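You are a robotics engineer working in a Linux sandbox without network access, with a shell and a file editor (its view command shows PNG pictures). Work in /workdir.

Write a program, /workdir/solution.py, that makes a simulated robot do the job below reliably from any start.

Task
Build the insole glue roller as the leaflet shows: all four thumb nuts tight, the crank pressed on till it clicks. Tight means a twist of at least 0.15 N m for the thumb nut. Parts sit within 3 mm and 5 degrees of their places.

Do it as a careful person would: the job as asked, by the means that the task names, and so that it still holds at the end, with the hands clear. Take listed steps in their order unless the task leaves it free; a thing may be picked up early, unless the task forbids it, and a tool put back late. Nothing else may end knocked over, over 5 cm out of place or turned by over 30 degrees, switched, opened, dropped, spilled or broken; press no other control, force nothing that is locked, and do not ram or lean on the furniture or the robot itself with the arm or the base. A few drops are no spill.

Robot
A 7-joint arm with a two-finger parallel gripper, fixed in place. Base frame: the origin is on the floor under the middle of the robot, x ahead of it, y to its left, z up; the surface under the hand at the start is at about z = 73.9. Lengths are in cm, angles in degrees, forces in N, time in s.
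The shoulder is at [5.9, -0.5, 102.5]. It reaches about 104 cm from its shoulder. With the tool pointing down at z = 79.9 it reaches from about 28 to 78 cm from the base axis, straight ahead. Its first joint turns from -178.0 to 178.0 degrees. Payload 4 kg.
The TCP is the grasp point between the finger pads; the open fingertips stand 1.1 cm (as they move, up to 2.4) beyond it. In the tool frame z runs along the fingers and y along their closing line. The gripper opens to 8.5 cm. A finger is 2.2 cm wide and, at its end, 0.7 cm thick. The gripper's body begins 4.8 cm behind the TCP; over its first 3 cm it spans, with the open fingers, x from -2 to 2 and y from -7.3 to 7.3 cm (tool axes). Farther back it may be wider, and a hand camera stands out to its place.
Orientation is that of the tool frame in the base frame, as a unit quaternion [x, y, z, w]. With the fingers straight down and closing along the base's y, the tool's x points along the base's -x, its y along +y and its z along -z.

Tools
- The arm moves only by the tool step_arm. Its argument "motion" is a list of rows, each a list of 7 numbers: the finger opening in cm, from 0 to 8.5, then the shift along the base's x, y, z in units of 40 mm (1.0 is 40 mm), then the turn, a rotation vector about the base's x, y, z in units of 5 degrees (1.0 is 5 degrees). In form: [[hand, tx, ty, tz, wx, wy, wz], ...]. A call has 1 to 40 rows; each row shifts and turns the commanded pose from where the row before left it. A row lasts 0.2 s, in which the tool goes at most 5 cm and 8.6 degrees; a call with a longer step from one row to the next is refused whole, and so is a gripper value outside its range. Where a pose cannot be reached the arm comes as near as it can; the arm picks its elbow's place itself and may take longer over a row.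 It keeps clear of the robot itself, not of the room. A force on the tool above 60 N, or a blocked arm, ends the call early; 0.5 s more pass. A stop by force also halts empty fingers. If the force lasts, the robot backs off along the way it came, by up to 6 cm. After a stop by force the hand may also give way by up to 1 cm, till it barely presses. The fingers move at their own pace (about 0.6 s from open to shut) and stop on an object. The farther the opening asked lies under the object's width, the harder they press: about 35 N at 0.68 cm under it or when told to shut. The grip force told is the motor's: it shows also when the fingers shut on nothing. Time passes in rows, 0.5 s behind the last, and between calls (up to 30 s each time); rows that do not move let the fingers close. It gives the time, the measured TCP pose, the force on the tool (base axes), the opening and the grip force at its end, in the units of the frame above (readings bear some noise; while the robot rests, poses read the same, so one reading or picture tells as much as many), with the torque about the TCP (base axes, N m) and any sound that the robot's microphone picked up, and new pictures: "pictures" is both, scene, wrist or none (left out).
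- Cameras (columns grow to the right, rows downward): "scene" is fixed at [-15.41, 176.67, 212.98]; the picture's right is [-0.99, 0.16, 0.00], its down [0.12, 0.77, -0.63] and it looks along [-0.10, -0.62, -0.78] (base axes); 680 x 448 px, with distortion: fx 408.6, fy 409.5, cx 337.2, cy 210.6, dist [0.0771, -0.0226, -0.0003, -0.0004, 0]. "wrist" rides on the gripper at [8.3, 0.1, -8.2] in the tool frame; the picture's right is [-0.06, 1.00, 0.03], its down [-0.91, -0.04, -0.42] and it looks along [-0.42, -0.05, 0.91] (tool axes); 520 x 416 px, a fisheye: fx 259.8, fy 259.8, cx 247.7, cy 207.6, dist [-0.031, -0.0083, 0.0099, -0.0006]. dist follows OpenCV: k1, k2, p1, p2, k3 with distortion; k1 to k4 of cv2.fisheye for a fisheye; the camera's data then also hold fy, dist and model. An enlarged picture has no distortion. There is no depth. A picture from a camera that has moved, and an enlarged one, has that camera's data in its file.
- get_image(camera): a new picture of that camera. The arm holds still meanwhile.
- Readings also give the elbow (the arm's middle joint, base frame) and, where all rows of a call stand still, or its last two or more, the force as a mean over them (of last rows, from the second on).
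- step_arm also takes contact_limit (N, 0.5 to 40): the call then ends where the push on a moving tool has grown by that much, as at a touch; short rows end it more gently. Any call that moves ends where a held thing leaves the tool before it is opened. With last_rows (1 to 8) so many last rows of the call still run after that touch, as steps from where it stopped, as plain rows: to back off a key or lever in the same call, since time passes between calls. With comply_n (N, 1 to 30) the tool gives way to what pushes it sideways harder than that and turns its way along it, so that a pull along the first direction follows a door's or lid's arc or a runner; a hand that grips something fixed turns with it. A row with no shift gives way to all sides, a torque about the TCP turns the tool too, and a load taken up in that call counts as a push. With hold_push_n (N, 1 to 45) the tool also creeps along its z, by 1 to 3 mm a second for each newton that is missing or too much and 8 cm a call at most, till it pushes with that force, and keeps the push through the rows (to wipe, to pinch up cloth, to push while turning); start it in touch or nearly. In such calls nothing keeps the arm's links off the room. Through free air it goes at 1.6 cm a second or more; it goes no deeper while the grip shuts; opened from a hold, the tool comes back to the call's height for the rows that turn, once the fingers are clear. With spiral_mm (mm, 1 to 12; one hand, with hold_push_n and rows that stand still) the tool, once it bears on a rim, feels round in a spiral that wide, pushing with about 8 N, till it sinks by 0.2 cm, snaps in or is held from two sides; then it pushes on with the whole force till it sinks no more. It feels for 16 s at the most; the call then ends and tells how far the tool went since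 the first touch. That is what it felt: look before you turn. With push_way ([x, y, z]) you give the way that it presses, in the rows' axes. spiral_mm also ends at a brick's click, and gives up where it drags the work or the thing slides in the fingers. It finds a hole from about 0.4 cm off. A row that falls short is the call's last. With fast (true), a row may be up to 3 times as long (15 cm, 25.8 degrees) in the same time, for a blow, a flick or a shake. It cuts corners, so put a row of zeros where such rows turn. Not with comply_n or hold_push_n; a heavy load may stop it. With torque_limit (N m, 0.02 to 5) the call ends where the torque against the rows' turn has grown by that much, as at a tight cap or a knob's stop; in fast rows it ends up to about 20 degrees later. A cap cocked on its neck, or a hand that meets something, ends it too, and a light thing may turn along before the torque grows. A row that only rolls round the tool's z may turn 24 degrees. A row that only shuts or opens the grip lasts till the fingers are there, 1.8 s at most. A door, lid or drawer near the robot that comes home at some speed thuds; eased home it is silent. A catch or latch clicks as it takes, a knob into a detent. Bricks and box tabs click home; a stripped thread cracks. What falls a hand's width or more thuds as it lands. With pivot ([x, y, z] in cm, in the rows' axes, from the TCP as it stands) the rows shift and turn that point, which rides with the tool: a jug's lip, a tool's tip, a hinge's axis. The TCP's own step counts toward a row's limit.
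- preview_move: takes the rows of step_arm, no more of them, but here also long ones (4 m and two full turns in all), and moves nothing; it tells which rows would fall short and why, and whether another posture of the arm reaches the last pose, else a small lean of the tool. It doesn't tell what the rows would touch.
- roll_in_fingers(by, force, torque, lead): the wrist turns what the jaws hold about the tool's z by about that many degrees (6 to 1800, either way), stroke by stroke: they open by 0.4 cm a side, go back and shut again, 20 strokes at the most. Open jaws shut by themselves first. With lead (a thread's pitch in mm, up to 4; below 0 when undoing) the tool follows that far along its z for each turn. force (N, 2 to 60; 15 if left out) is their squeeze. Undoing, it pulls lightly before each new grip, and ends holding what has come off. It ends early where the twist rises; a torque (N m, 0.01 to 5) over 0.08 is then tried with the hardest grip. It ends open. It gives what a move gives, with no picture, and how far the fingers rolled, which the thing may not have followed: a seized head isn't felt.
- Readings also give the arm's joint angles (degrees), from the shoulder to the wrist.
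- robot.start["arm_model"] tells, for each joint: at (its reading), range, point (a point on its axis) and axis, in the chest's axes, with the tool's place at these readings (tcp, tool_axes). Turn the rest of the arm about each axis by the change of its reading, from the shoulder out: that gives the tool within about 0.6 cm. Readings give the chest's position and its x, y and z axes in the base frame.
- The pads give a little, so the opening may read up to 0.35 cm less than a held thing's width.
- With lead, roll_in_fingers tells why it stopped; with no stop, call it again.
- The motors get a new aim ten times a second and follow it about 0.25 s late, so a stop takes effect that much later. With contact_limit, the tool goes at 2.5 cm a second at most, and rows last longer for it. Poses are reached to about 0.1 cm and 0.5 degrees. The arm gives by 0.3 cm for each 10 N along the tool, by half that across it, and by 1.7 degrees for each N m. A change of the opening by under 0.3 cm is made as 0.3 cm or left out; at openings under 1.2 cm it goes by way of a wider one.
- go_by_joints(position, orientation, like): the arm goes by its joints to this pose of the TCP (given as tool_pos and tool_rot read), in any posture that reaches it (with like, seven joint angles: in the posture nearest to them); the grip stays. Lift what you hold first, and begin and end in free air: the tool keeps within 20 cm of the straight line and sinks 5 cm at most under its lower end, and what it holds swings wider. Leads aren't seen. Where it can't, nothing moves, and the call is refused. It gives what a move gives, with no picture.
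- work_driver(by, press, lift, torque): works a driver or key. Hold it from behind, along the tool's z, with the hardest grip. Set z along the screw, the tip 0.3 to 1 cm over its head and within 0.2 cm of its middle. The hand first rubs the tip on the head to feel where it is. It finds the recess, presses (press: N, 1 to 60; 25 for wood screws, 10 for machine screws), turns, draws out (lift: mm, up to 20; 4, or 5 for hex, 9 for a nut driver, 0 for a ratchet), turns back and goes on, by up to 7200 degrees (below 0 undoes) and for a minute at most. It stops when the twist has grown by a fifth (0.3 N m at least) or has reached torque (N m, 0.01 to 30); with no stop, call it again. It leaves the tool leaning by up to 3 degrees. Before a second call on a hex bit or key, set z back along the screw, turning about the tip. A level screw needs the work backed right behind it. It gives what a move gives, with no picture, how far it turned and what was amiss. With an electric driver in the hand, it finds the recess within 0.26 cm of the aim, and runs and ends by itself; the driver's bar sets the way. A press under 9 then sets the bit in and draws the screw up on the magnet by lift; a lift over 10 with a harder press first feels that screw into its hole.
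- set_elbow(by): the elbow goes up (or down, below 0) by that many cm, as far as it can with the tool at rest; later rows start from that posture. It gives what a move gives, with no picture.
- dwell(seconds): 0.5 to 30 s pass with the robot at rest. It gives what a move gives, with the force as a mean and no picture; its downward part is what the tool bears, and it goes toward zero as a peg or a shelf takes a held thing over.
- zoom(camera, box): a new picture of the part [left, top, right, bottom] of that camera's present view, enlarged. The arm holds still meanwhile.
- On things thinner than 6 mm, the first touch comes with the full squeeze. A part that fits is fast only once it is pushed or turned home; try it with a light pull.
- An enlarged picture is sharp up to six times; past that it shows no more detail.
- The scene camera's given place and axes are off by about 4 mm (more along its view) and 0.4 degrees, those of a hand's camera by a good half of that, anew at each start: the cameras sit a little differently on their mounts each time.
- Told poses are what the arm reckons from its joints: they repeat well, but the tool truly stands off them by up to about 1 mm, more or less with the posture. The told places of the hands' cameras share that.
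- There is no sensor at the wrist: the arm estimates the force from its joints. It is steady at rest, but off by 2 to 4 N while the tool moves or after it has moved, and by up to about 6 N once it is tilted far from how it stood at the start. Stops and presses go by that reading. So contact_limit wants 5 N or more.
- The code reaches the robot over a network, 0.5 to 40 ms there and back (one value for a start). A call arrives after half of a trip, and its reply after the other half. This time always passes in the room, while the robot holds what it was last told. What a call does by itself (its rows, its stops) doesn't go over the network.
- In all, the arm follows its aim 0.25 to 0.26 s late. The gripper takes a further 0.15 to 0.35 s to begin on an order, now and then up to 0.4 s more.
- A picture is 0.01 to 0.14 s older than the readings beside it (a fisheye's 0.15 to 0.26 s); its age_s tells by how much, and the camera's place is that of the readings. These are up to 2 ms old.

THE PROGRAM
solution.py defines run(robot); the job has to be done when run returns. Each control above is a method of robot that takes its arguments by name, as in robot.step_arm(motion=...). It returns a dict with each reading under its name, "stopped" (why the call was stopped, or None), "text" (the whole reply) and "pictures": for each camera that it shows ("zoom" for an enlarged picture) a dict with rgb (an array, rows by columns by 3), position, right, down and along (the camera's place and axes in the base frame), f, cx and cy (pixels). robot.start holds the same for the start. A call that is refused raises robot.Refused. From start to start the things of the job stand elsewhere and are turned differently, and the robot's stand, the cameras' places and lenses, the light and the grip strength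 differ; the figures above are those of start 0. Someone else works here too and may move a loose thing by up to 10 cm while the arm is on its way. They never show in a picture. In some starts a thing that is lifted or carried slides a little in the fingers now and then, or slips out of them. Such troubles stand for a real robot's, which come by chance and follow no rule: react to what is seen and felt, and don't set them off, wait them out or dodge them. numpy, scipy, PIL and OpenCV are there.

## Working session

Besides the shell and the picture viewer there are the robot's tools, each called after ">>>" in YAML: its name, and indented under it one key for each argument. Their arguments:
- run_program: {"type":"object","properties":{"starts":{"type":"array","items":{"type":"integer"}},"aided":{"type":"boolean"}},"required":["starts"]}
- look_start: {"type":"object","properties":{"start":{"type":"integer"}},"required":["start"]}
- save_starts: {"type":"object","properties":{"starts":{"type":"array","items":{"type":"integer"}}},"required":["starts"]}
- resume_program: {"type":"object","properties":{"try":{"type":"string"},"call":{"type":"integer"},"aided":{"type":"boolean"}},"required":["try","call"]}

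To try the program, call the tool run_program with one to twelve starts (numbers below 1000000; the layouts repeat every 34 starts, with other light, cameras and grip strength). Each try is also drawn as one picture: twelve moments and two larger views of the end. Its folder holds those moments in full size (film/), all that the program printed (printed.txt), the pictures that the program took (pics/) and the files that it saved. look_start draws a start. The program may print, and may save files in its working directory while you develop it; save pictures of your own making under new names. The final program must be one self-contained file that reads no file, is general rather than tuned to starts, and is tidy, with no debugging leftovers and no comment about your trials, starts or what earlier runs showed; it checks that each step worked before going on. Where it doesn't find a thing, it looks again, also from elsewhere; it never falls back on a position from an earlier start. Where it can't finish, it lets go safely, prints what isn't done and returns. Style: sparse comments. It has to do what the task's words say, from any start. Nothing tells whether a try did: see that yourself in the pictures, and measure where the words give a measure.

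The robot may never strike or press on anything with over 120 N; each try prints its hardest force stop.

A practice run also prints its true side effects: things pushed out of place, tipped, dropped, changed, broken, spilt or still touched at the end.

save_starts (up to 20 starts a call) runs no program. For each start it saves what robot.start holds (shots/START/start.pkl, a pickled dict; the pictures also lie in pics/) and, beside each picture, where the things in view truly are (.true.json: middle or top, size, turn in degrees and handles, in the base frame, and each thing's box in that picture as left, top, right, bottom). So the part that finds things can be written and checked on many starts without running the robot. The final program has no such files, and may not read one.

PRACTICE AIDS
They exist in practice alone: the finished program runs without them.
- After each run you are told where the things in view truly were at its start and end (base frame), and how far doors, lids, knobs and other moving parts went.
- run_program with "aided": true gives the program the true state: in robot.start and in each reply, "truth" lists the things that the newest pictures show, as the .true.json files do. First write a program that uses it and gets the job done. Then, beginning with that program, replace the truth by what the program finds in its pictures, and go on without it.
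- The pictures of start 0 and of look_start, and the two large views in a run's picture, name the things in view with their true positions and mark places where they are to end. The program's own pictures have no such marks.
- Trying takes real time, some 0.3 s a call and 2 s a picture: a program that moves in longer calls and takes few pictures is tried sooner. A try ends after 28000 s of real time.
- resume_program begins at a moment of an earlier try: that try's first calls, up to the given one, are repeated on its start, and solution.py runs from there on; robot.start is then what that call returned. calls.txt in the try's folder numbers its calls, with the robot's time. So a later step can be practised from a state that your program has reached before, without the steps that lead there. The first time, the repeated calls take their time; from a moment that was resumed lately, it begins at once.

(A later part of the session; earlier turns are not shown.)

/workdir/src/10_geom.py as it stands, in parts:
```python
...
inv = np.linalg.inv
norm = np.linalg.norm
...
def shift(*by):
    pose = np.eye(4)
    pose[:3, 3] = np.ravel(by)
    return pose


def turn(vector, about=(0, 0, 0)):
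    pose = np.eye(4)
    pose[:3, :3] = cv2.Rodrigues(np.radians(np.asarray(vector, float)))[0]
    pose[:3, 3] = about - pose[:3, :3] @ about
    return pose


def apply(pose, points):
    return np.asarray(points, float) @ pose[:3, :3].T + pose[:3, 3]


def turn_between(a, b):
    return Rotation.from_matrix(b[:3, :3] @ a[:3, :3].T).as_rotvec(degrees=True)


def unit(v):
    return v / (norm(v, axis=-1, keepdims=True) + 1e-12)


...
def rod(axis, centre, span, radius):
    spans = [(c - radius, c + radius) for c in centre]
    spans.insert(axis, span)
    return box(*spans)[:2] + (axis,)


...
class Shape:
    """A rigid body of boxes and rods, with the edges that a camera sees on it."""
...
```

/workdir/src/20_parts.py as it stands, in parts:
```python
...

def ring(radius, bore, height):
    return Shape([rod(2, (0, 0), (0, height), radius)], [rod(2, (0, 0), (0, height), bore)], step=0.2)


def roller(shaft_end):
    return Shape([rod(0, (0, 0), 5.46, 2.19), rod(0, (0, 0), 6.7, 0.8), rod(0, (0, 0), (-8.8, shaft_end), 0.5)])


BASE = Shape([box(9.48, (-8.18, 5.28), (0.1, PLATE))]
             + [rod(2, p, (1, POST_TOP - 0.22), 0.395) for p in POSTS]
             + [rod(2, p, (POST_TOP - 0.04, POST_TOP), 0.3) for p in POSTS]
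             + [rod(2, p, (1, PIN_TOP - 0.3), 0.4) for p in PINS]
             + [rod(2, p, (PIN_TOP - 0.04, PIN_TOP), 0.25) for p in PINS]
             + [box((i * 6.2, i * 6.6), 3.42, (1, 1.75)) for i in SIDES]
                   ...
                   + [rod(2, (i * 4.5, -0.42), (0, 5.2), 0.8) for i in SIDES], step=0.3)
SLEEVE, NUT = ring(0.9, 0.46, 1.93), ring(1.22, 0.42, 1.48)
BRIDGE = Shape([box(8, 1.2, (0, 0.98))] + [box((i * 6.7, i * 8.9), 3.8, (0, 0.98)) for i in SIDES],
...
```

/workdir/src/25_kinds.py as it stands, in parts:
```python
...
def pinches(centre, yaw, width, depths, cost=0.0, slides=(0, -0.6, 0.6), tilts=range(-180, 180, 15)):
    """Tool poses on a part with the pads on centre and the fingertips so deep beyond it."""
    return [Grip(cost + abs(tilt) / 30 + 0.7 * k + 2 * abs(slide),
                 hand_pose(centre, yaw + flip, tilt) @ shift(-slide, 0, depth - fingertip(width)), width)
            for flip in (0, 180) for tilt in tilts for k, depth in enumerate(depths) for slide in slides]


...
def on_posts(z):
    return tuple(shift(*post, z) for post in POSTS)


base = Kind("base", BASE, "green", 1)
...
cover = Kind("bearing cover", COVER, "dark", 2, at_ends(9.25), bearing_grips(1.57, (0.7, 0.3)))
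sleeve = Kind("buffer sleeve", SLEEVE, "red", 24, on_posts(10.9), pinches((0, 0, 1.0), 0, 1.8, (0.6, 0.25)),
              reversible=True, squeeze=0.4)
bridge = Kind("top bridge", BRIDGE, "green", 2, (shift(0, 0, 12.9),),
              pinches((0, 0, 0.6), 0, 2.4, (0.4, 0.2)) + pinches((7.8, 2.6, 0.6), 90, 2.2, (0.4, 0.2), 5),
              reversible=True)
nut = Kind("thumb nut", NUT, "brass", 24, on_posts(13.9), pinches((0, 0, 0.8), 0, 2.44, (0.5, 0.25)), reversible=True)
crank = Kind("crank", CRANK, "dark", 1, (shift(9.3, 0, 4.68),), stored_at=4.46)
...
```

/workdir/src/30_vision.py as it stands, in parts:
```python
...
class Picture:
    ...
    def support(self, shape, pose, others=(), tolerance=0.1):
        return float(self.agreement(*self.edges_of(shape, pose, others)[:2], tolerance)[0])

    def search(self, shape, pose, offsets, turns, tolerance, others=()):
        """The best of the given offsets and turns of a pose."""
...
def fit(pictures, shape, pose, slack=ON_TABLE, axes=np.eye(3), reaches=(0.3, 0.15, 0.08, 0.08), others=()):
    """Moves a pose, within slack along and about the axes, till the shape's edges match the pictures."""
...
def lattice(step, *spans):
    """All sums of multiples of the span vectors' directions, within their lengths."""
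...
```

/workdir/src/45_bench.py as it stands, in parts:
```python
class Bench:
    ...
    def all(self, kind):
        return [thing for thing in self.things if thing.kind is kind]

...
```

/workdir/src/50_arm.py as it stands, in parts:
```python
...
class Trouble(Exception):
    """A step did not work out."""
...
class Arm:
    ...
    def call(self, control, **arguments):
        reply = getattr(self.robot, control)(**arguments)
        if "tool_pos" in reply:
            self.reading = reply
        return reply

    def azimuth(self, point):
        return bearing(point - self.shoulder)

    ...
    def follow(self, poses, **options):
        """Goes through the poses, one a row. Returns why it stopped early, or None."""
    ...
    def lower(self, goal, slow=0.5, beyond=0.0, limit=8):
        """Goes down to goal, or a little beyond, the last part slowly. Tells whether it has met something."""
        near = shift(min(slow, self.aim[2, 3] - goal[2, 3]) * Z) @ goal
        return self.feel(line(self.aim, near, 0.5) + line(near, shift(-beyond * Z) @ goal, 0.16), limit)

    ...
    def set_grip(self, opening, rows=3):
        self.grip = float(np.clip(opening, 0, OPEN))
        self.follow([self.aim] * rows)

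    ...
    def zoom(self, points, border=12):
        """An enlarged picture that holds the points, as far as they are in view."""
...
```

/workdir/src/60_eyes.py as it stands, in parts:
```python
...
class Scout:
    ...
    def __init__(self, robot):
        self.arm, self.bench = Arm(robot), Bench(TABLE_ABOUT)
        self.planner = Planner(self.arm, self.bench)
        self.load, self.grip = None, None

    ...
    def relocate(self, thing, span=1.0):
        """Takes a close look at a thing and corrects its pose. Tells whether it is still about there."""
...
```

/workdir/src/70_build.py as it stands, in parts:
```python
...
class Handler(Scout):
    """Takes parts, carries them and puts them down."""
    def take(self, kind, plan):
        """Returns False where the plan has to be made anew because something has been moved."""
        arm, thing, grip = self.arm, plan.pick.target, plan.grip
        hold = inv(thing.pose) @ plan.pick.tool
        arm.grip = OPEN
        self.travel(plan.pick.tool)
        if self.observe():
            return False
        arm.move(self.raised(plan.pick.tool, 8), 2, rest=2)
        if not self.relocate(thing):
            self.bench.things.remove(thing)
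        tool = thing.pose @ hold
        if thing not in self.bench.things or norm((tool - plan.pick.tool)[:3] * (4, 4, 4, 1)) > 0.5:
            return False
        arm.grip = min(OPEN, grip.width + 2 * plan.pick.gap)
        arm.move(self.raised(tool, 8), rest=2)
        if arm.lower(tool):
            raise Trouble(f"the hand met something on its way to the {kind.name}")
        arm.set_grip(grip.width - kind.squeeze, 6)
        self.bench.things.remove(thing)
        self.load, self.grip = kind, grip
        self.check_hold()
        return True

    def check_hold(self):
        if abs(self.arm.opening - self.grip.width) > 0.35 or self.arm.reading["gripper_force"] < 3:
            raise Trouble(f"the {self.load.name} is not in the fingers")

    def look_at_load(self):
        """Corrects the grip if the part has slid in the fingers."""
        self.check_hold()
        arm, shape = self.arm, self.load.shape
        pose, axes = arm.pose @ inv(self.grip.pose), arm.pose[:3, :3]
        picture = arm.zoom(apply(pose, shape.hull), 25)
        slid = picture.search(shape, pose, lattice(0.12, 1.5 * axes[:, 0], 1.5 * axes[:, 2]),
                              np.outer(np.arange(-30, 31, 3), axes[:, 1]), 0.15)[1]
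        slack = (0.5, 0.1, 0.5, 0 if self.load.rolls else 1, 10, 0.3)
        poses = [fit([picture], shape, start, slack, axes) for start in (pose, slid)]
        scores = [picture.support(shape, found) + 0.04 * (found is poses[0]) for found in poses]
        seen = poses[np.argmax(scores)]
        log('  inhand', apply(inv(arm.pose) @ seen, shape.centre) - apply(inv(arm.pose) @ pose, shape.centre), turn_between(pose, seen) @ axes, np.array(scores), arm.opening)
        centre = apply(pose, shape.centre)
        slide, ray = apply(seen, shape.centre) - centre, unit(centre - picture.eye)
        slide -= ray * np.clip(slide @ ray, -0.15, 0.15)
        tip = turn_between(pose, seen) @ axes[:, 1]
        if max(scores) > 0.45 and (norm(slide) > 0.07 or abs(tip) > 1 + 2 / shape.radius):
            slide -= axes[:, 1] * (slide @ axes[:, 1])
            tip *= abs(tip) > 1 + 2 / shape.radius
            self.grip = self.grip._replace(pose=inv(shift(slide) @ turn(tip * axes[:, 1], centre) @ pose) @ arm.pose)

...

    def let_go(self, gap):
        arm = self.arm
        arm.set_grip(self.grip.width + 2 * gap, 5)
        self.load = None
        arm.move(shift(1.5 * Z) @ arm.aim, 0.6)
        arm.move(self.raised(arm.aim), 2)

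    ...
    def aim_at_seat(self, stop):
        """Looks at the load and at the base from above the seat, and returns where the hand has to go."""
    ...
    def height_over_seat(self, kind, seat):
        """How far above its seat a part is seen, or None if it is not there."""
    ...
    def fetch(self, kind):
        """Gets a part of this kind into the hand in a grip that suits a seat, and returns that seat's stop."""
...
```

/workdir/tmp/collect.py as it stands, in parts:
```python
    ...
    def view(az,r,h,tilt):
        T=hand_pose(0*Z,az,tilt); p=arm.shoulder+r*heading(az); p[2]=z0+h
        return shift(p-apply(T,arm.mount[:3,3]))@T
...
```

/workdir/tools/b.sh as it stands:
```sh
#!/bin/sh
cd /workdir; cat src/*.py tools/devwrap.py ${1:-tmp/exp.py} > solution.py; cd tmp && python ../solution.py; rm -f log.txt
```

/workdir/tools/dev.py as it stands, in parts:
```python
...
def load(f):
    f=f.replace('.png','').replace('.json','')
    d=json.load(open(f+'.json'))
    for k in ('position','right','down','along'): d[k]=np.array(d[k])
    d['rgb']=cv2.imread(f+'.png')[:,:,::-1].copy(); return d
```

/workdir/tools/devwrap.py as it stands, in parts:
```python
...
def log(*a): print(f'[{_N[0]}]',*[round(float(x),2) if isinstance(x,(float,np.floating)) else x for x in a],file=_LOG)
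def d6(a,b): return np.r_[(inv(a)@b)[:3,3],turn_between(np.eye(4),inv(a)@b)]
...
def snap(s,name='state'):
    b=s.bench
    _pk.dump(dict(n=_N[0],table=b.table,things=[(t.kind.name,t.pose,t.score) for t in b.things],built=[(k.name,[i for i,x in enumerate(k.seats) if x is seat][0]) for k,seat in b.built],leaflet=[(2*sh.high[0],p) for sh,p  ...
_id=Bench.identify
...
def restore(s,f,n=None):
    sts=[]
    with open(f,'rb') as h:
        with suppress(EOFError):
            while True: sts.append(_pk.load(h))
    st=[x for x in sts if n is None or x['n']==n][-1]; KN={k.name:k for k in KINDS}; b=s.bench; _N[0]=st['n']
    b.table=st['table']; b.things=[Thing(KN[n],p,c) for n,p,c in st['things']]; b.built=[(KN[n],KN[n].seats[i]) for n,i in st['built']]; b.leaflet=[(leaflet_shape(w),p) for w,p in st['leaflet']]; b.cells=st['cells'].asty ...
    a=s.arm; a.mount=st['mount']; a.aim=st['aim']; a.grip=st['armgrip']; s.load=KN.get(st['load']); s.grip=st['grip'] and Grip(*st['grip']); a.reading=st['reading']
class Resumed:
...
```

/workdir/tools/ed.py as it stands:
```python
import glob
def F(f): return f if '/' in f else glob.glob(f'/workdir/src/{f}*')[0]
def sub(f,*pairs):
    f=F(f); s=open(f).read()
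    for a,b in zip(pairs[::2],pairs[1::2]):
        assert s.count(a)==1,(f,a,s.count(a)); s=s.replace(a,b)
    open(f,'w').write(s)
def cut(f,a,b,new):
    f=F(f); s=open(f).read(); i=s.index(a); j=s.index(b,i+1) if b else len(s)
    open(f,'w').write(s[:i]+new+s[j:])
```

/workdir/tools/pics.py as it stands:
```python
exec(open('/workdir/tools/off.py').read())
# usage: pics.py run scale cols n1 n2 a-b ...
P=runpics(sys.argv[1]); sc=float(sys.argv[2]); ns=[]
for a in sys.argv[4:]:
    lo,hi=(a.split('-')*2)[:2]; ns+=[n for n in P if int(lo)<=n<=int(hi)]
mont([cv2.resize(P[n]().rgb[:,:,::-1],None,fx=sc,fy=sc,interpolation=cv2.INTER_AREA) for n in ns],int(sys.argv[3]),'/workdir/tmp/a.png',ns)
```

View /workdir/tmp/a.png

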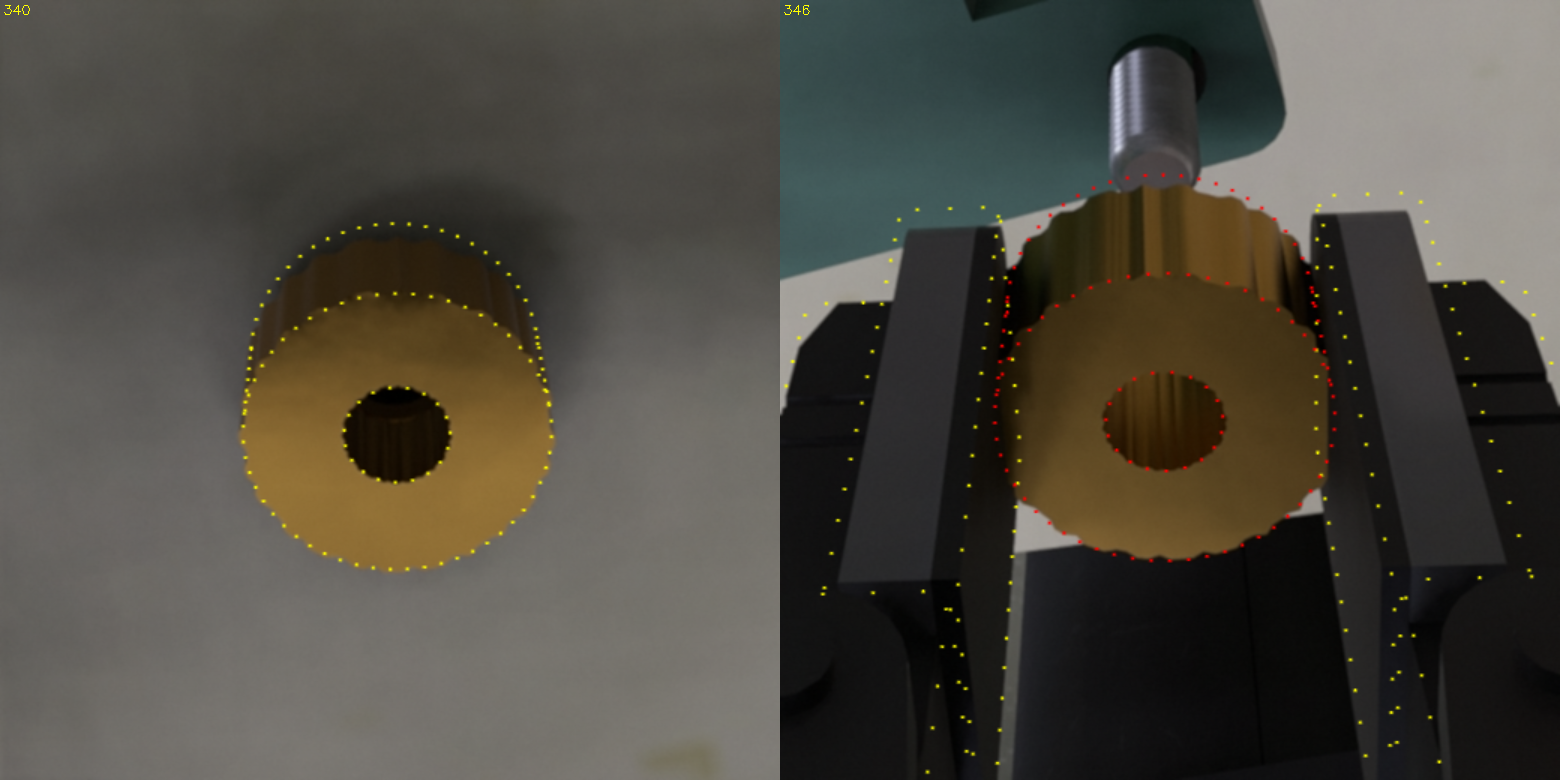

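```bash
cd /workdir
PYTHONPATH=tools python - <<'E'
from ed import *
sub('20','SLEEVE, NUT = ring(0.9, 0.46, 1.93), ring(1.22, 0.42, 1.48)',
'''SLEEVE = Shape([rod(2, (0, 0), (0, 1.93), 0.9)], [rod(2, (0, 0), (0, 1.93), 0.46)], step=0.2)
NUT = Shape([rod(2, (0, 0), (0.3, 1.48), 1.21), rod(2, (0, 0), (0, 1), 0.7)], [rod(2, (0, 0), (0, 1.48), 0.42)], step=0.2)''')
cut('20','def ring(','def roller(','')
sub('25','pinches((0, 0, 0.8), 0, 2.44, (0.5, 0.25)), reversible=True)','pinches((0, 0, 0.9), 0, 2.4, (0.5, 0.25)))','squeeze=0.4)','squeeze=0.2)',
 'on_posts(10.9)','on_posts(10.85)','shift(0, 0, 12.9)','shift(0, 0, 12.82)','on_posts(13.9)','on_posts(13.8)')
cut('70','    def look_at_load','    def let_go','''    def load_seen(self):
        """Where the camera sees the load in the tool's frame, or None."""
        arm, shape = self.arm, self.load.shape
        pose, axes = arm.pose @ inv(self.grip.pose), arm.pose[:3, :3]
        picture = arm.zoom(apply(pose, shape.hull), 25)
        slid = picture.search(shape, pose, lattice(0.12, 1.5 * axes[:, 0], 1.5 * axes[:, 2]),
                              np.outer(np.arange(-30, 31, 3), axes[:, 1]), 0.15)[1]
        slack = (0.5, 0.1, 0.5, 0 if self.load.rolls else 1, 10, 0.3)
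        poses = [fit([picture], shape, start, slack, axes) for start in (pose, slid)]
        scores = [picture.support(shape, found) + 0.06 * (found is poses[0]) for found in poses]
        seen = poses[np.argmax(scores)]
        log('  inhand', apply(inv(arm.pose) @ seen, shape.centre) - apply(inv(arm.pose) @ pose, shape.centre), turn_between(pose, seen) @ axes, np.array(scores), arm.opening, arm.reading['gripper_force'])
        return inv(arm.pose) @ seen if max(scores) > 0.45 else None

    def look_at_load(self):
        """Corrects the grip by how far the part has slid in the fingers since it was last seen."""
        self.check_hold()
        shape, before, now = self.load.shape, self.seen, self.load_seen()
        if before is None or now is None:
            self.seen = before if now is None else now
            return
        centre = apply(inv(self.grip.pose), shape.centre)
        slide = (apply(now, shape.centre) - apply(before, shape.centre)) * (X + Z)
        ray, level = unit(centre - self.arm.mount[:3, 3]), np.cross(Y, self.arm.pose[2, :3])
        slide -= ray * np.clip((slide @ level) / (ray @ level), -0.2, 0.2)  # depth is seen poorly; slides go downward
        tip = turn_between(before, now)[1]
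        tip *= abs(tip) > 0.7 + 4 / shape.radius
        if norm(slide) > 0.1 or tip:
            log('  SLID', slide, tip)
            self.seen = now
            self.grip = self.grip._replace(pose=self.grip.pose @ inv(shift(slide) @ turn(tip * Y, centre)))

    def look_at_base(self):
        """Follows the base if it has moved; small differences are more likely errors of the single view."""
        thing = self.bench.base
        old = thing.pose
        if not (self.relocate(thing, 0.6) or self.relocate(thing, 11)):
            raise Trouble("the base is not where it was")
        log('  base', d6(old, thing.pose)[[0, 1, 5]])
        if norm(thing.hull - apply(old, BASE.hull), axis=1).max() < 0.35:
            thing.pose = old

''')
sub('70','''        self.check_hold()
        return True
''','''        self.check_hold()
        self.seen = self.load_seen()
        return True
''','self.arm.reading["gripper_force"] < 3','self.arm.reading["gripper_force"] < 1')
sub('60','self.load, self.grip = None, None','self.load = self.grip = self.seen = None')
sub('tools/devwrap.py',"grip=s.grip and tuple(s.grip),","grip=s.grip and tuple(s.grip),seen=s.seen,","a.reading=st['reading']","a.reading=st['reading']; s.seen=st.get('seen')")
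E
cat > tmp/exp.py <<'E'
def run(robot):
    s=Handler(Resumed(robot,'013_start0')); restore(s,'/workdir/runs/013_start0/state.pkl',336)
    stop=s.fetch(nut); stop=s.aim_at_seat(stop); snap(s); log('SNAP',stop.tool[:3,3]); a=s.arm
    a.lower(shift(0,0,1.8)@stop.tool,.5,1,6); log(a.pose[:3,3]-stop.tool[:3,3],a.force); s.look_at_load(); snap(s); log('SNAP')
    for i in range(5):
        r=a.call('roll_in_fingers',by=1080,force=15,torque=.2,lead=1.25); a.aim=a.pose; log(a.pose[:3,3]-stop.tool[:3,3],r['time_s'],r['opening'],r['stopped'],[k for k in r] if i==0 else ''); s.height_over_seat(nut,stop.target); snap(s)
    a.grip=a.opening; s.let_go(.5)
    t=s.bench.all(nut)[0]; az=a.azimuth(t.centre)
    a.zoom(t.hull)
E
sh tools/b.sh
```

```text
(no output)
```

>>> resume_program:
  try: "013_start0"
  call: 336
  aided: true

```text
start 0: the program ran to its end; ended at 928 s after 28 calls; force stops 0; side effects: none; picture: runs/014_start0/film.png
truly, at the start (base frame, cm): glue roller base middle [56.6, -3.3, 81.7], turned -176.0 degrees; glue trough middle [40.8, 12.4, 75.0], turned -51.0 degrees; bottom bearing middle [34.2, 0.0, 75.5], turned 177.0 degrees; bottom bearing middle [46.5, -46.6, 75.5], turned 95.0 degrees; ribbed roller middle [56.7, 27.4, 76.9], turned 176.0 degrees; feed plate middle [42.0, -2.6, 76.9], turned -90.0 degrees; middle bearing middle [77.7, -25.2, 76.1], turned -19.0 degrees; middle bearing middle [45.4, -19.9, 76.1], turned 43.0 degrees; rubber roller middle [64.5, 28.0, 76.9], turned -4.0 degrees; bearing cover middle [57.0, -39.4, 74.7], turned -131.0 degrees; bearing cover middle [52.3, -19.0, 74.7], turned -16.0 degrees; buffer sleeve middle [65.1, -27.8, 74.9], turned 56.0 degrees; buffer sleeve middle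 [72.8, -14.9, 74.9], turned 66.0 degrees; buffer sleeve middle [40.8, -26.3, 74.9], turned -174.0 degrees; buffer sleeve middle [71.5, -40.9, 74.9], turned 152.0 degrees; top bridge middle [42.5, 31.1, 74.4], turned -139.0 degrees
truly, at the end (base frame, cm): glue roller base middle [56.6, -3.3, 81.7], turned -176.0 degrees; glue trough middle [56.7, -4.7, 76.6], turned 4.0 degrees; bottom bearing middle [64.4, -4.3, 77.1], turned -176.0 degrees; bottom bearing middle [48.8, -5.3, 77.1], turned 4.0 degrees; ribbed roller middle [55.5, -4.9, 78.6], turned 94.0 degrees; feed plate middle [56.3, 0.3, 78.5], turned -176.0 degrees; middle bearing middle [64.5, -4.3, 80.9], turned 4.0 degrees; middle bearing middle [48.8, -5.3, 80.9], turned 4.0 degrees; rubber roller middle [56.5, -4.8, 83.1], turned -86.0 degrees; bearing cover middle [48.8, -5.3, 83.9], turned -176.0 degrees; bearing cover middle [64.5, -4.3, 83.9], turned 4.0 degrees; buffer sleeve middle [49.1, -8.0, 85.7], turned 75.0 degrees; buffer sleeve middle [64.3, -1.6, 85.7], turned 116.0 degrees; buffer sleeve middle [48.7, -2.6, 85.7], turned -127.0 degrees; top bridge middle [56.7, -4.9, 87.2], turned -176.0 degrees; thumb nut middle [49.0, -8.0, 88.5], turned 104.0 degrees
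```

```bash
cd /workdir && cat runs/014_start0/log.txt; tail -n +5 runs/014_start0/trace.txt | cut -c1-560; cat runs/014_start0/printed.txt | tail -5; python tools/pics.py 014_start0 0.5 5 343-370
```

```text
[336] thumb nut direct cost 0.0 0.0 0.57 w 2.4 tilt 0.0 drop 0
[344]   inhand [-0.05 -0.   -0.03] [-0.09 -1.66 -0.  ] [1.02 0.96] 2.32 27.3
[346]   base [0.08 0.03 0.03]
[347]   inhand [-0.05 -0.   -0.05] [-0.05 -1.87 -0.  ] [1.01 0.95] 2.32 27.3
[348] SNAP [49.14 -7.96 90.51]
[349] [-0.04 -0.02  0.79] [-0.8  1.4 -0.2]
[350]   inhand [-0.04 -0.03 -0.04] [-0.05 -1.49  0.  ] [1.03 0.97] 2.32 27.3
[350] SNAP
[351] [-0.06  0.09  0.47] 790.1 3.51 None ['stopped', 'text', 'time_s', 'tool_pos', 'tool_rot', 'force', 'mean force', 'torque', 'opening', 'gripper_force', 'joint angles', 'elbow', 'chest position', 'chest axes', 'fingers rolled', 'strokes', 'truth', 'pictures']
[352]   seen [ 0.01 -0.    0.38  0.  ] [1.02 0.97]
[353] [-0.06  0.09  0.19] 860.9 3.51 None 
[354]   seen [0.02 0.   0.1  0.  ] [1.01 0.96]
[355] [-0.05  0.05  0.2 ] 900.4 3.51 the twist at the wrist rose to the torque asked for 
[356]   seen [ 0.01 -0.01  0.02 -0.  ] [1.   0.95]
[357] [-0.04  0.05  0.21] 911.6 3.51 the twist at the wrist rose to the torque asked for 
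[358]   seen [ 0.01 -0.01 -0.03 -0.  ] [0.99 0.94]
[359] [-0.05  0.04  0.22] 923.2 3.51 the twist at the wrist rose to the torque asked for 
[360]   seen [ 0.01  0.   -0.03 -0.  ] [0.98 0.93]
343 step_arm 6 {} 718.6 [62.27, -16.45, 76.67] [-0.4, 0.0, 2.1] [0.02, -0.05, 0.03] 2.32 27.3 [-14.5, 54.1, 4.2, 74.3, -4.8, 52.0, 5.2] mean force: [-0.41, -0.08, 2.01]
345 step_arm 17 {} 722.6 [49.11, -7.95, 94.08] [-0.5, -0.7, 0.3] [0.12, 0.13, 0.02] 2.32 27.3 [-8.5, 23.5, 3.3, 97.1, -1.9, 59.6, 1.1] mean force: [-0.56, -0.42, 0.24]
348 step_arm 1 {} 723.7 [49.12, -7.96, 94.08] [-0.5, -0.8, 0.2] [0.13, 0.12, 0.02] 2.32 26.8 [-8.5, 23.5, 3.3, 97.1, -1.9, 59.6, 1.1] mean force: [-0.51, -0.79, 0.3]
349 step_arm 17 {'contact_limit': 6} 727.6 [49.1, -7.98, 91.3] [-0.8, 1.4, -0.2] [-0.17, -0.11, 0.22] 2.32 27.3 [-8.6, 25.6, 3.2, 99.7, -2.1, 54.9, 1.3] 
351 roll_in_fingers 0 {'by': 1080, 'force': 15, 'torque': 0.2, 'lead': 1.25} 790.1 [49.08, -7.87, 90.98] [1.1, -0.4, 0.7] [0.11, 0.07, 0.11] 3.51 0.1 [30.7, 37.5, 64.8, 102.2, -37.4, 64.5, -175.4] mean force: [1.1, -0.64, 0.66] | fingers rolled: 930.0 | strokes: 6
353 roll_in_fingers 0 {'by': 1080, 'force': 15, 'torque': 0.2, 'lead': 1.25} 860.9 [49.08, -7.87, 90.7] [-1.0, 1.4, 0.2] [-0.25, -0.03, 0.08] 3.51 0.0 [31.1, 38.6, 65.4, 101.6, -37.4, 65.2, -175.7] mean force: [-0.98, 1.33, 0.1] | fingers rolled: 900.0 | strokes: 6
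355 roll_in_fingers 0 {'by': 1080, 'force': 15, 'torque': 0.2, 'lead': 1.25} 900.4 [49.09, -7.91, 90.71] [-0.8, -0.8, 1.6] [0.1, -0.11, 0.01] 3.51 0.0 [17.7, 29.7, 40.7, 101.3, -21.7, 57.1, -105.6] mean force: [-0.78, -0.76, 1.53] | fingers rolled: 310.0 | strokes: 4 | stopped: the twist at the wrist rose to the torque asked for
357 roll_in_fingers 0 {'by': 1080, 'force': 15, 'torque': 0.2, 'lead': 1.25} 911.6 [49.1, -7.91, 90.72] [-0.9, 1.9, 1.9] [-0.27, -0.01, -0.01] 3.51 0.0 [18.2, 30.0, 41.5, 101.2, -22.3, 57.5, -108.6] mean force: [-0.73, 1.8, 1.83] | fingers rolled: 2.0 | strokes: 2 | stopped: the twist at the wrist rose to the torque asked for
359 roll_in_fingers 0 {'by': 1080, 'force': 15, 'torque': 0.2, 'lead': 1.25} 923.2 [49.09, -7.92, 90.73] [1.2, -0.9, 0.7] [0.09, 0.18, 0.03] 3.51 0.0 [18.5, 30.2, 42.3, 101.1, -22.8, 57.9, -111.3] mean force: [1.21, -0.9, 0.75] | fingers rolled: 2.0 | strokes: 2 | stopped: the twist at the wrist rose to the torque asked for
361 step_arm 5 {} 924.9 [49.09, -7.92, 90.73] [1.1, -0.8, 0.7] [0.07, 0.17, 0.03] 3.51 0.0 [18.5, 30.2, 42.3, 101.1, -22.8, 57.9, -111.3] mean force: [1.15, -0.9, 0.73]
362 step_arm 5 {} 926.4 [49.04, -7.89, 92.22] [0.8, 0.4, 0.0] [-0.07, 0.19, 0.11] 3.51 0.1 [19.1, 29.0, 43.0, 99.9, -21.7, 60.0, -112.2] 
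363 step_arm 3 {} 927.5 [49.08, -7.92, 93.72] [0.4, 0.1, 0.3] [-0.08, 0.16, -0.09] 3.51 0.1 [19.6, 27.8, 43.7, 98.5, -20.6, 62.3, -113.1] 
```

View /workdir/tmp/a.png

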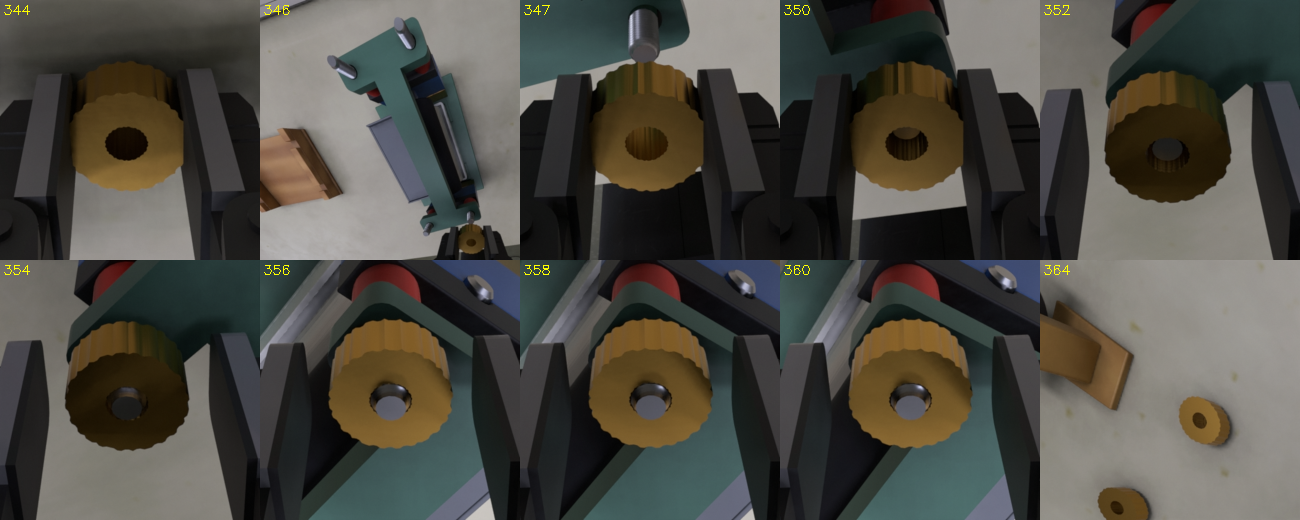

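```bash
cd /workdir
cat > tmp/exp.py <<'E'
def tr(a,name):
    r=a.robot.get_image(camera='wrist'); _N[0]+=1
    return [(t['middle'],t.get('turn')) for t in r['truth'] if name in t['name']]
def run(robot):
    s=Handler(Resumed(robot,'014_start0')); restore(s,'/workdir/runs/014_start0/state.pkl',360); a=s.arm
    seat=min(nut.seats,key=lambda x:norm((s.bench.base.pose@x)[:3,3]-a.pose[:3,3]))
    log(a.robot.get_image(camera='wrist')['truth'][0]); _N[0]+=1
    log(tr(a,'nut'))
    for tq in .3,.4,.55,.7,1,1.5,3:
        r=a.call('roll_in_fingers',by=180,force=15,torque=tq,lead=1.25); a.aim=a.pose; log(tq,r['fingers rolled'],r['strokes'],r['stopped'],r.get('sound'),tr(a,'nut'),tr(a,'base')); s.height_over_seat(nut,seat)
    a.set_grip(0,6); p=a.aim
    for d in .1,.2,.3,.45,.6,.8:
        a.follow([shift(-d,0,0)@p]*4); log(d,a.pose[:3,3]-p[:3,3],a.force,tr(a,'base'))
    a.follow([p]*4); s.let_go(.5)
E
sh tools/b.sh; cat tmp/t_plan.py; cat tools/lay.py | head -30
```

```text
exec(open('tools/off.py').read())
for r,s in (('011_start0',0),('011_start9',9)):
    sts=loadall(f'runs/{r}/state.pkl'); b=bench_of(sts[-1]); P=runpics(r)
    b.things.remove(b.all(ribbed_roller)[0]); t=time.time(); b.identify(P[23](),b.all(cradle)[0].centre,[]); print([(x.kind.name,round(x.score,2)) for x in b.things if x.kind.rolls],round(time.time()-t,1),[len(b.strangers(P[n]())) for n in P if n>20 and P[n]().f<400 and n-1 not in P])
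    pl=Planner(Arm(FakeRobot(s)),b)
    for k in ORDER[:-1]:
        while b.open_seats(k):
            t=time.time(); d=pl.to_seat(k); p=d or pl.to_table(k)
            if not p: print(k.name,'NONE'); break
            print(k.name,'' if d else 'RELAY',np.array([p.grip.cost,p.pick.cost,p.place.cost]),p.grip.width,'tilt',round(angle(p.pick.tool[:3,2],-Z)),'drop',p.place.drop,round(time.time()-t,1),'s')
            b.things.remove(p.pick.target)
            if d: b.built.append((k,p.place.target))
            else: b.add(Thing(k,p.place.target))
import json,pickle,numpy as np,cv2,sys
sys.path.insert(0,'tools')
from mont import mont
from collections import Counter
col={'thumb nut':(0,200,200), 'bottom bearing':(0,140,220), 'bearing cover':(0,0,0), 'rubber roller':(50,50,50), 'top bridge':(0,160,0), 'feed plate':(130,110,110), 'middle bearing':(220,60,0), 'buffer sleeve':(0,0,255), 'glue roller base':(0,100,0), 'glue trough':(200,0,200), 'ribbed roller':(160,160,160)}
ims=[];sz=Counter()
for i in range(36):
    s=pickle.load(open(f'shots/{i}/start.pkl','rb'))
    th={}
    for n in ['scene','wrist']:
        for t in json.load(open(f'shots/{i}/pics/000_{n}.true.json'))['things']: th[(t['name'],tuple(t['centre']))]=t
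    im=np.full((250,330,3),255,np.uint8); S=2
    px=lambda x,y:(int(180-y*S),int(200-x*S))
    for r in (28,78): cv2.circle(im,px(0,0),r*S,(220,220,220),1)
    cv2.circle(im,px(*s['tool_pos'][:2]),3,(255,0,255),1)
    rs=[]
    for t in th.values():
        sz[(t['name'],tuple(t['size']),t['tilt'],round(t['foot_top_z'][1]-t['foot_top_z'][0]))]+=1
        a=np.radians(t['yaw']); w,h=t['size'][:2]
        if 'roller' in t['name'] and 'base' not in t['name']: h=t['size'][2]
        R=np.array([[np.cos(a),-np.sin(a)],[np.sin(a),np.cos(a)]])
        P=np.array([[1,1],[1,-1],[-1,-1],[-1,1]])*[w/2,h/2]@R.T+t['centre'][:2]
        cv2.polylines(im,[np.array([px(*p) for p in P])],True,col[t['name']],1)
        if 'base' in t['name']:
            cv2.line(im,px(*t['centre'][:2]),px(*(R@[13,0]+t['centre'][:2])),(0,0,255),1)
        rs.append(np.hypot(*t['centre'][:2]))
    ims.append(im); print(i,round(min(rs)),round(max(rs)),end=' | ')
mont(ims,6,'tmp/a.png',list(range(36)))
print()
for k,v in sorted(sz.items()): print(k,v)
```

>>> resume_program:
  try: "014_start0"
  call: 360
  aided: true

```text
start 0: the program crashed; ended at 923 s after 2 calls; force stops 0; side effects: the hand isn't clear of gr nut0; picture: runs/015_start0/film.png
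truly, at the start (base frame, cm): glue roller base middle [56.6, -3.3, 81.7], turned -176.0 degrees; glue trough middle [40.8, 12.4, 75.0], turned -51.0 degrees; bottom bearing middle [34.2, 0.0, 75.5], turned 177.0 degrees; bottom bearing middle [46.5, -46.6, 75.5], turned 95.0 degrees; ribbed roller middle [56.7, 27.4, 76.9], turned 176.0 degrees; feed plate middle [42.0, -2.6, 76.9], turned -90.0 degrees; middle bearing middle [77.7, -25.2, 76.1], turned -19.0 degrees; middle bearing middle [45.4, -19.9, 76.1], turned 43.0 degrees; rubber roller middle [64.5, 28.0, 76.9], turned -4.0 degrees; bearing cover middle [57.0, -39.4, 74.7], turned -131.0 degrees; bearing cover middle [52.3, -19.0, 74.7], turned -16.0 degrees; buffer sleeve middle [65.1, -27.8, 74.9], turned 56.0 degrees; buffer sleeve middle [72.8, -14.9, 74.9], turned 66.0 degrees; buffer sleeve middle [40.8, -26.3, 74.9], turned -174.0 degrees; buffer sleeve middle [71.5, -40.9, 74.9], turned 152.0 degrees; top bridge middle [42.5, 31.1, 74.4], turned -139.0 degrees
truly, at the end (base frame, cm): glue roller base middle [56.6, -3.3, 81.7], turned -176.0 degrees; glue trough middle [56.7, -4.7, 76.6], turned 4.0 degrees; bottom bearing middle [64.4, -4.3, 77.1], turned -176.0 degrees; bottom bearing middle [48.8, -5.3, 77.1], turned 4.0 degrees; ribbed roller middle [55.5, -4.9, 78.6], turned 94.0 degrees; feed plate middle [56.3, 0.3, 78.5], turned -176.0 degrees; middle bearing middle [64.5, -4.3, 80.9], turned 4.0 degrees; middle bearing middle [48.8, -5.3, 80.9], turned 4.0 degrees; rubber roller middle [56.5, -4.8, 83.1], turned -86.0 degrees; bearing cover middle [48.8, -5.3, 83.9], turned -176.0 degrees; bearing cover middle [64.5, -4.3, 83.9], turned 4.0 degrees; buffer sleeve middle [49.1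, -8.0, 85.7], turned 75.0 degrees; buffer sleeve middle [64.3, -1.6, 85.7], turned 116.0 degrees; buffer sleeve middle [48.7, -2.6, 85.7], turned -127.0 degrees; top bridge middle [56.7, -4.9, 87.2], turned -176.0 degrees; thumb nut middle [49.0, -8.0, 88.5], turned 104.0 degrees
Traceback (most recent call last):
  File "solution.py", line 1500, in run
    log(tr(a,'nut'))
        ~~^^^^^^^^^
  File "solution.py", line 1495, in tr
    return [(t['middle'],t.get('turn')) for t in r['truth'] if name in t['name']]
             ~^^^^^^^^^^
KeyError: 'middle'
```

```bash
cd /workdir; cat runs/015_start0/log.txt; sed -i "s/t\['middle'\],t.get('turn')/t['centre'],t.get('yaw')/" tmp/exp.py && sh tools/b.sh; ls runs | tail -2
```

```text
[360] {'name': 'glue roller base', 'centre': [56.6, -3.3, 81.7], 'size': [19.0, 13.5, 15.6], 'yaw': -176.0, 'tilt': 0, 'foot_top_z': [73.9, 89.5]}
014_start0
015_start0
```

>>> resume_program:
  try: "014_start0"
  call: 360
  aided: true

```text
start 0: the program ran to its end; ended at 1071 s after 47 calls; force stops 0; side effects: none; picture: runs/016_start0/film.png
truly, at the start (base frame, cm): glue roller base middle [56.6, -3.3, 81.7], turned -176.0 degrees; glue trough middle [40.8, 12.4, 75.0], turned -51.0 degrees; bottom bearing middle [34.2, 0.0, 75.5], turned 177.0 degrees; bottom bearing middle [46.5, -46.6, 75.5], turned 95.0 degrees; ribbed roller middle [56.7, 27.4, 76.9], turned 176.0 degrees; feed plate middle [42.0, -2.6, 76.9], turned -90.0 degrees; middle bearing middle [77.7, -25.2, 76.1], turned -19.0 degrees; middle bearing middle [45.4, -19.9, 76.1], turned 43.0 degrees; rubber roller middle [64.5, 28.0, 76.9], turned -4.0 degrees; bearing cover middle [57.0, -39.4, 74.7], turned -131.0 degrees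; bearing cover middle [52.3, -19.0, 74.7], turned -16.0 degrees; buffer sleeve middle [65.1, -27.8, 74.9], turned 56.0 degrees; buffer sleeve middle [72.8, -14.9, 74.9], turned 66.0 degrees; buffer sleeve middle [40.8, -26.3, 74.9], turned -174.0 degrees; buffer sleeve middle [71.5, -40.9, 74.9], turned 152.0 degrees; top bridge middle [42.5, 31.1, 74.4], turned -139.0 degrees
truly, at the end (base frame, cm): glue roller base middle [56.6, -3.3, 81.7], turned -176.0 degrees; glue trough middle [56.7, -4.7, 76.6], turned 4.0 degrees; bottom bearing middle [64.4, -4.3, 77.1], turned -176.0 degrees; bottom bearing middle [48.8, -5.3, 77.1], turned 4.0 degrees; ribbed roller middle [55.5, -4.9, 78.6], turned 94.0 degrees; feed plate middle [56.3, 0.3, 78.5], turned -176.0 degrees; middle bearing middle [64.5, -4.3, 80.9], turned 4.0 degrees; middle bearing middle [48.8, -5.3, 80.9], turned 4.0 degrees; rubber roller middle [56.5, -4.8, 83.1], turned -86.0 degrees; bearing cover middle [48.8, -5.3, 83.9], turned -176.0 degrees; bearing cover middle [64.5, -4.3, 83.9], turned 4.0 degrees; buffer sleeve middle [49.1, -8.0, 85.7], turned 75.0 degrees; buffer sleeve middle [64.3, -1.6, 85.7], turned 117.0 degrees; buffer sleeve middle [64.7, -7.0, 85.7], turned -145.0 degrees; top bridge middle [56.7, -4.9, 87.2], turned -176.0 degrees; thumb nut middle [49.0, -8.0, 88.5], turned 103.0 degrees
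```

```bash
cd /workdir && cat runs/016_start0/log.txt | cut -c1-260; grep roll_in runs/016_start0/trace.txt | cut -c1-20,70-420
```

```text
[360] {'name': 'glue roller base', 'centre': [56.6, -3.3, 81.7], 'size': [19.0, 13.5, 15.6], 'yaw': -176.0, 'tilt': 0, 'foot_top_z': [73.9, 89.5]}
[362] [([49.0, -8.0, 88.5], 104.0)]
[365] 0.3 1.0 2 the twist at the wrist rose to the torque asked for None [([49.0, -8.0, 88.5], 103.0), ([48.0, -27.3, 74.6], -95.0)] [([56.6, -3.3, 81.7], -176.0)]
[366]   seen [ 0.02 -0.01  0.01  0.  ] [1.   0.95]
[369] 0.4 1.0 2 the twist at the wrist rose to the torque asked for None [([49.0, -8.0, 88.5], 103.0), ([48.0, -27.3, 74.6], -95.0)] [([56.6, -3.3, 81.7], -176.0)]
[370]   seen [ 0.02 -0.01 -0.01  0.  ] [1.   0.95]
[373] 0.55 180.0 2 None None [([49.0, -8.0, 88.5], 103.0), ([48.0, -27.3, 74.6], -95.0), ([55.9, -30.3, 74.6], 17.0)] [([56.6, -3.3, 81.7], -176.0)]
[374]   seen [ 0.01  0.   -0.04  0.  ] [1.01 0.96]
[377] 0.7 180.0 3 None None [([49.0, -8.0, 88.5], 103.0), ([48.0, -27.3, 74.6], -95.0)] [([56.6, -3.3, 81.7], -176.0)]
[378]   seen [0.03 0.   0.1  0.  ] [1.01 0.96]
[381] 1 180.0 3 None None [([49.0, -8.0, 88.5], 103.0), ([48.0, -27.3, 74.6], -95.0)] [([56.6, -3.3, 81.7], -176.0)]
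[382]   seen [0.04 0.   0.1  0.  ] [1.02 0.97]
[385] 1.5 180.0 3 None None [([49.0, -8.0, 88.5], 103.0), ([48.0, -27.3, 74.6], -95.0)] [([56.6, -3.3, 81.7], -176.0)]
[386]   seen [0.04 0.   0.08 0.  ] [1.01 0.96]
[389] 3 180.0 3 None None [([49.0, -8.0, 88.5], 103.0), ([48.0, -27.3, 74.6], -95.0)] [([56.6, -3.3, 81.7], -176.0)]
[390]   seen [0.03 0.   0.1  0.  ] [1.02 0.97]
[393] 0.1 [0.03 0.   0.01] [ 2.8  1.6 -0.3] [([56.6, -3.3, 81.7], -176.0)]
[395] 0.2 [0.03 0.01 0.01] [ 4.6  1.6 -0.2] [([56.6, -3.3, 81.7], -176.0)]
[397] 0.3 [0.02 0.01 0.01] [ 6.8  2.8 -0.2] [([56.6, -3.3, 81.7], -176.0)]
[399] 0.45 [0.02 0.01 0.01] [ 8.2  2.7 -0.2] [([56.6, -3.3, 81.7], -176.0)]
[401] 0.6 [0.   0.01 0.01] [11.6  2.3 -0.4] [([56.6, -3.3, 81.7], -176.0)]
[403] 0.8 [-0.01  0.01  0.  ] [15.2  1.4 -0.2] [([56.6, -3.3, 81.7], -176.0)]
363 roll_in_fingers  1.25} 934.5 [49.08, -7.91, 90.74] [-0.4, 0.1, 1.6] [0.0, -0.1, 0.01] 3.51 0.1 [18.8, 30.4, 43.0, 101.0, -23.3, 58.2, -113.5] mean force: [-0.43, 0.17, 1.51] | fingers rolled: 1.0 | strokes: 2 | stopped: the twist at the wrist rose to the torque asked for
367 roll_in_fingers  1.25} 946.5 [49.11, -7.9, 90.73] [-0.9, 0.2, 1.7] [-0.04, -0.13, 0.01] 3.57 0.1 [19.2, 30.7, 43.6, 100.9, -23.7, 58.4, -115.7] mean force: [-0.87, 0.21, 1.79] | fingers rolled: 1.0 | strokes: 2 | stopped: the twist at the wrist rose to the torque asked for
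371 roll_in_fingers : 1.25} 966.4 [48.95, -7.87, 90.78] [-0.8, 1.8, 1.6] [-0.19, -0.16, 0.14] 3.57 0.1 [27.7, 35.8, 59.2, 101.4, -33.7, 63.2, -165.6] mean force: [-0.78, 1.89, 1.58] | fingers rolled: 180.0 | strokes: 2
375 roll_in_fingers  1.25} 995.1 [48.98, -7.78, 90.81] [-1.6, -0.6, 0.1] [-0.05, -0.12, 0.1] 3.71 0.0 [12.1, 28.3, 32.4, 100.5, -17.2, 57.0, -61.9] mean force: [-0.91, -0.93, 0.01] | fingers rolled: 180.0 | strokes: 3
379 roll_in_fingers .25} 1015.1 [49.08, -7.93, 90.77] [-1.1, 0.6, 0.1] [-0.1, 0.0, 0.11] 3.71 0.1 [14.1, 29.1, 35.9, 100.4, -19.4, 57.6, -60.1] mean force: [-1.1, 0.34, 0.12] | fingers rolled: 180.0 | strokes: 3
383 roll_in_fingers  1.25} 1034.8 [49.08, -7.91, 90.84] [-0.5, 1.7, 0.7] [-0.25, -0.03, 0.14] 3.71 0.2 [14.2, 29.2, 36.0, 100.2, -19.3, 57.8, -60.3] mean force: [-0.59, 1.56, 0.66] | fingers rolled: 180.0 | strokes: 3
387 roll_in_fingers .25} 1054.6 [49.08, -7.93, 90.9] [-0.1, 1.7, 0.3] [-0.37, 0.14, 0.15] 3.71 0.0 [13.9, 29.2, 35.5, 99.9, -18.8, 58.2, -61.0] mean force: [-0.05, 1.7, 0.49] | fingers rolled: 180.0 | strokes: 3
```

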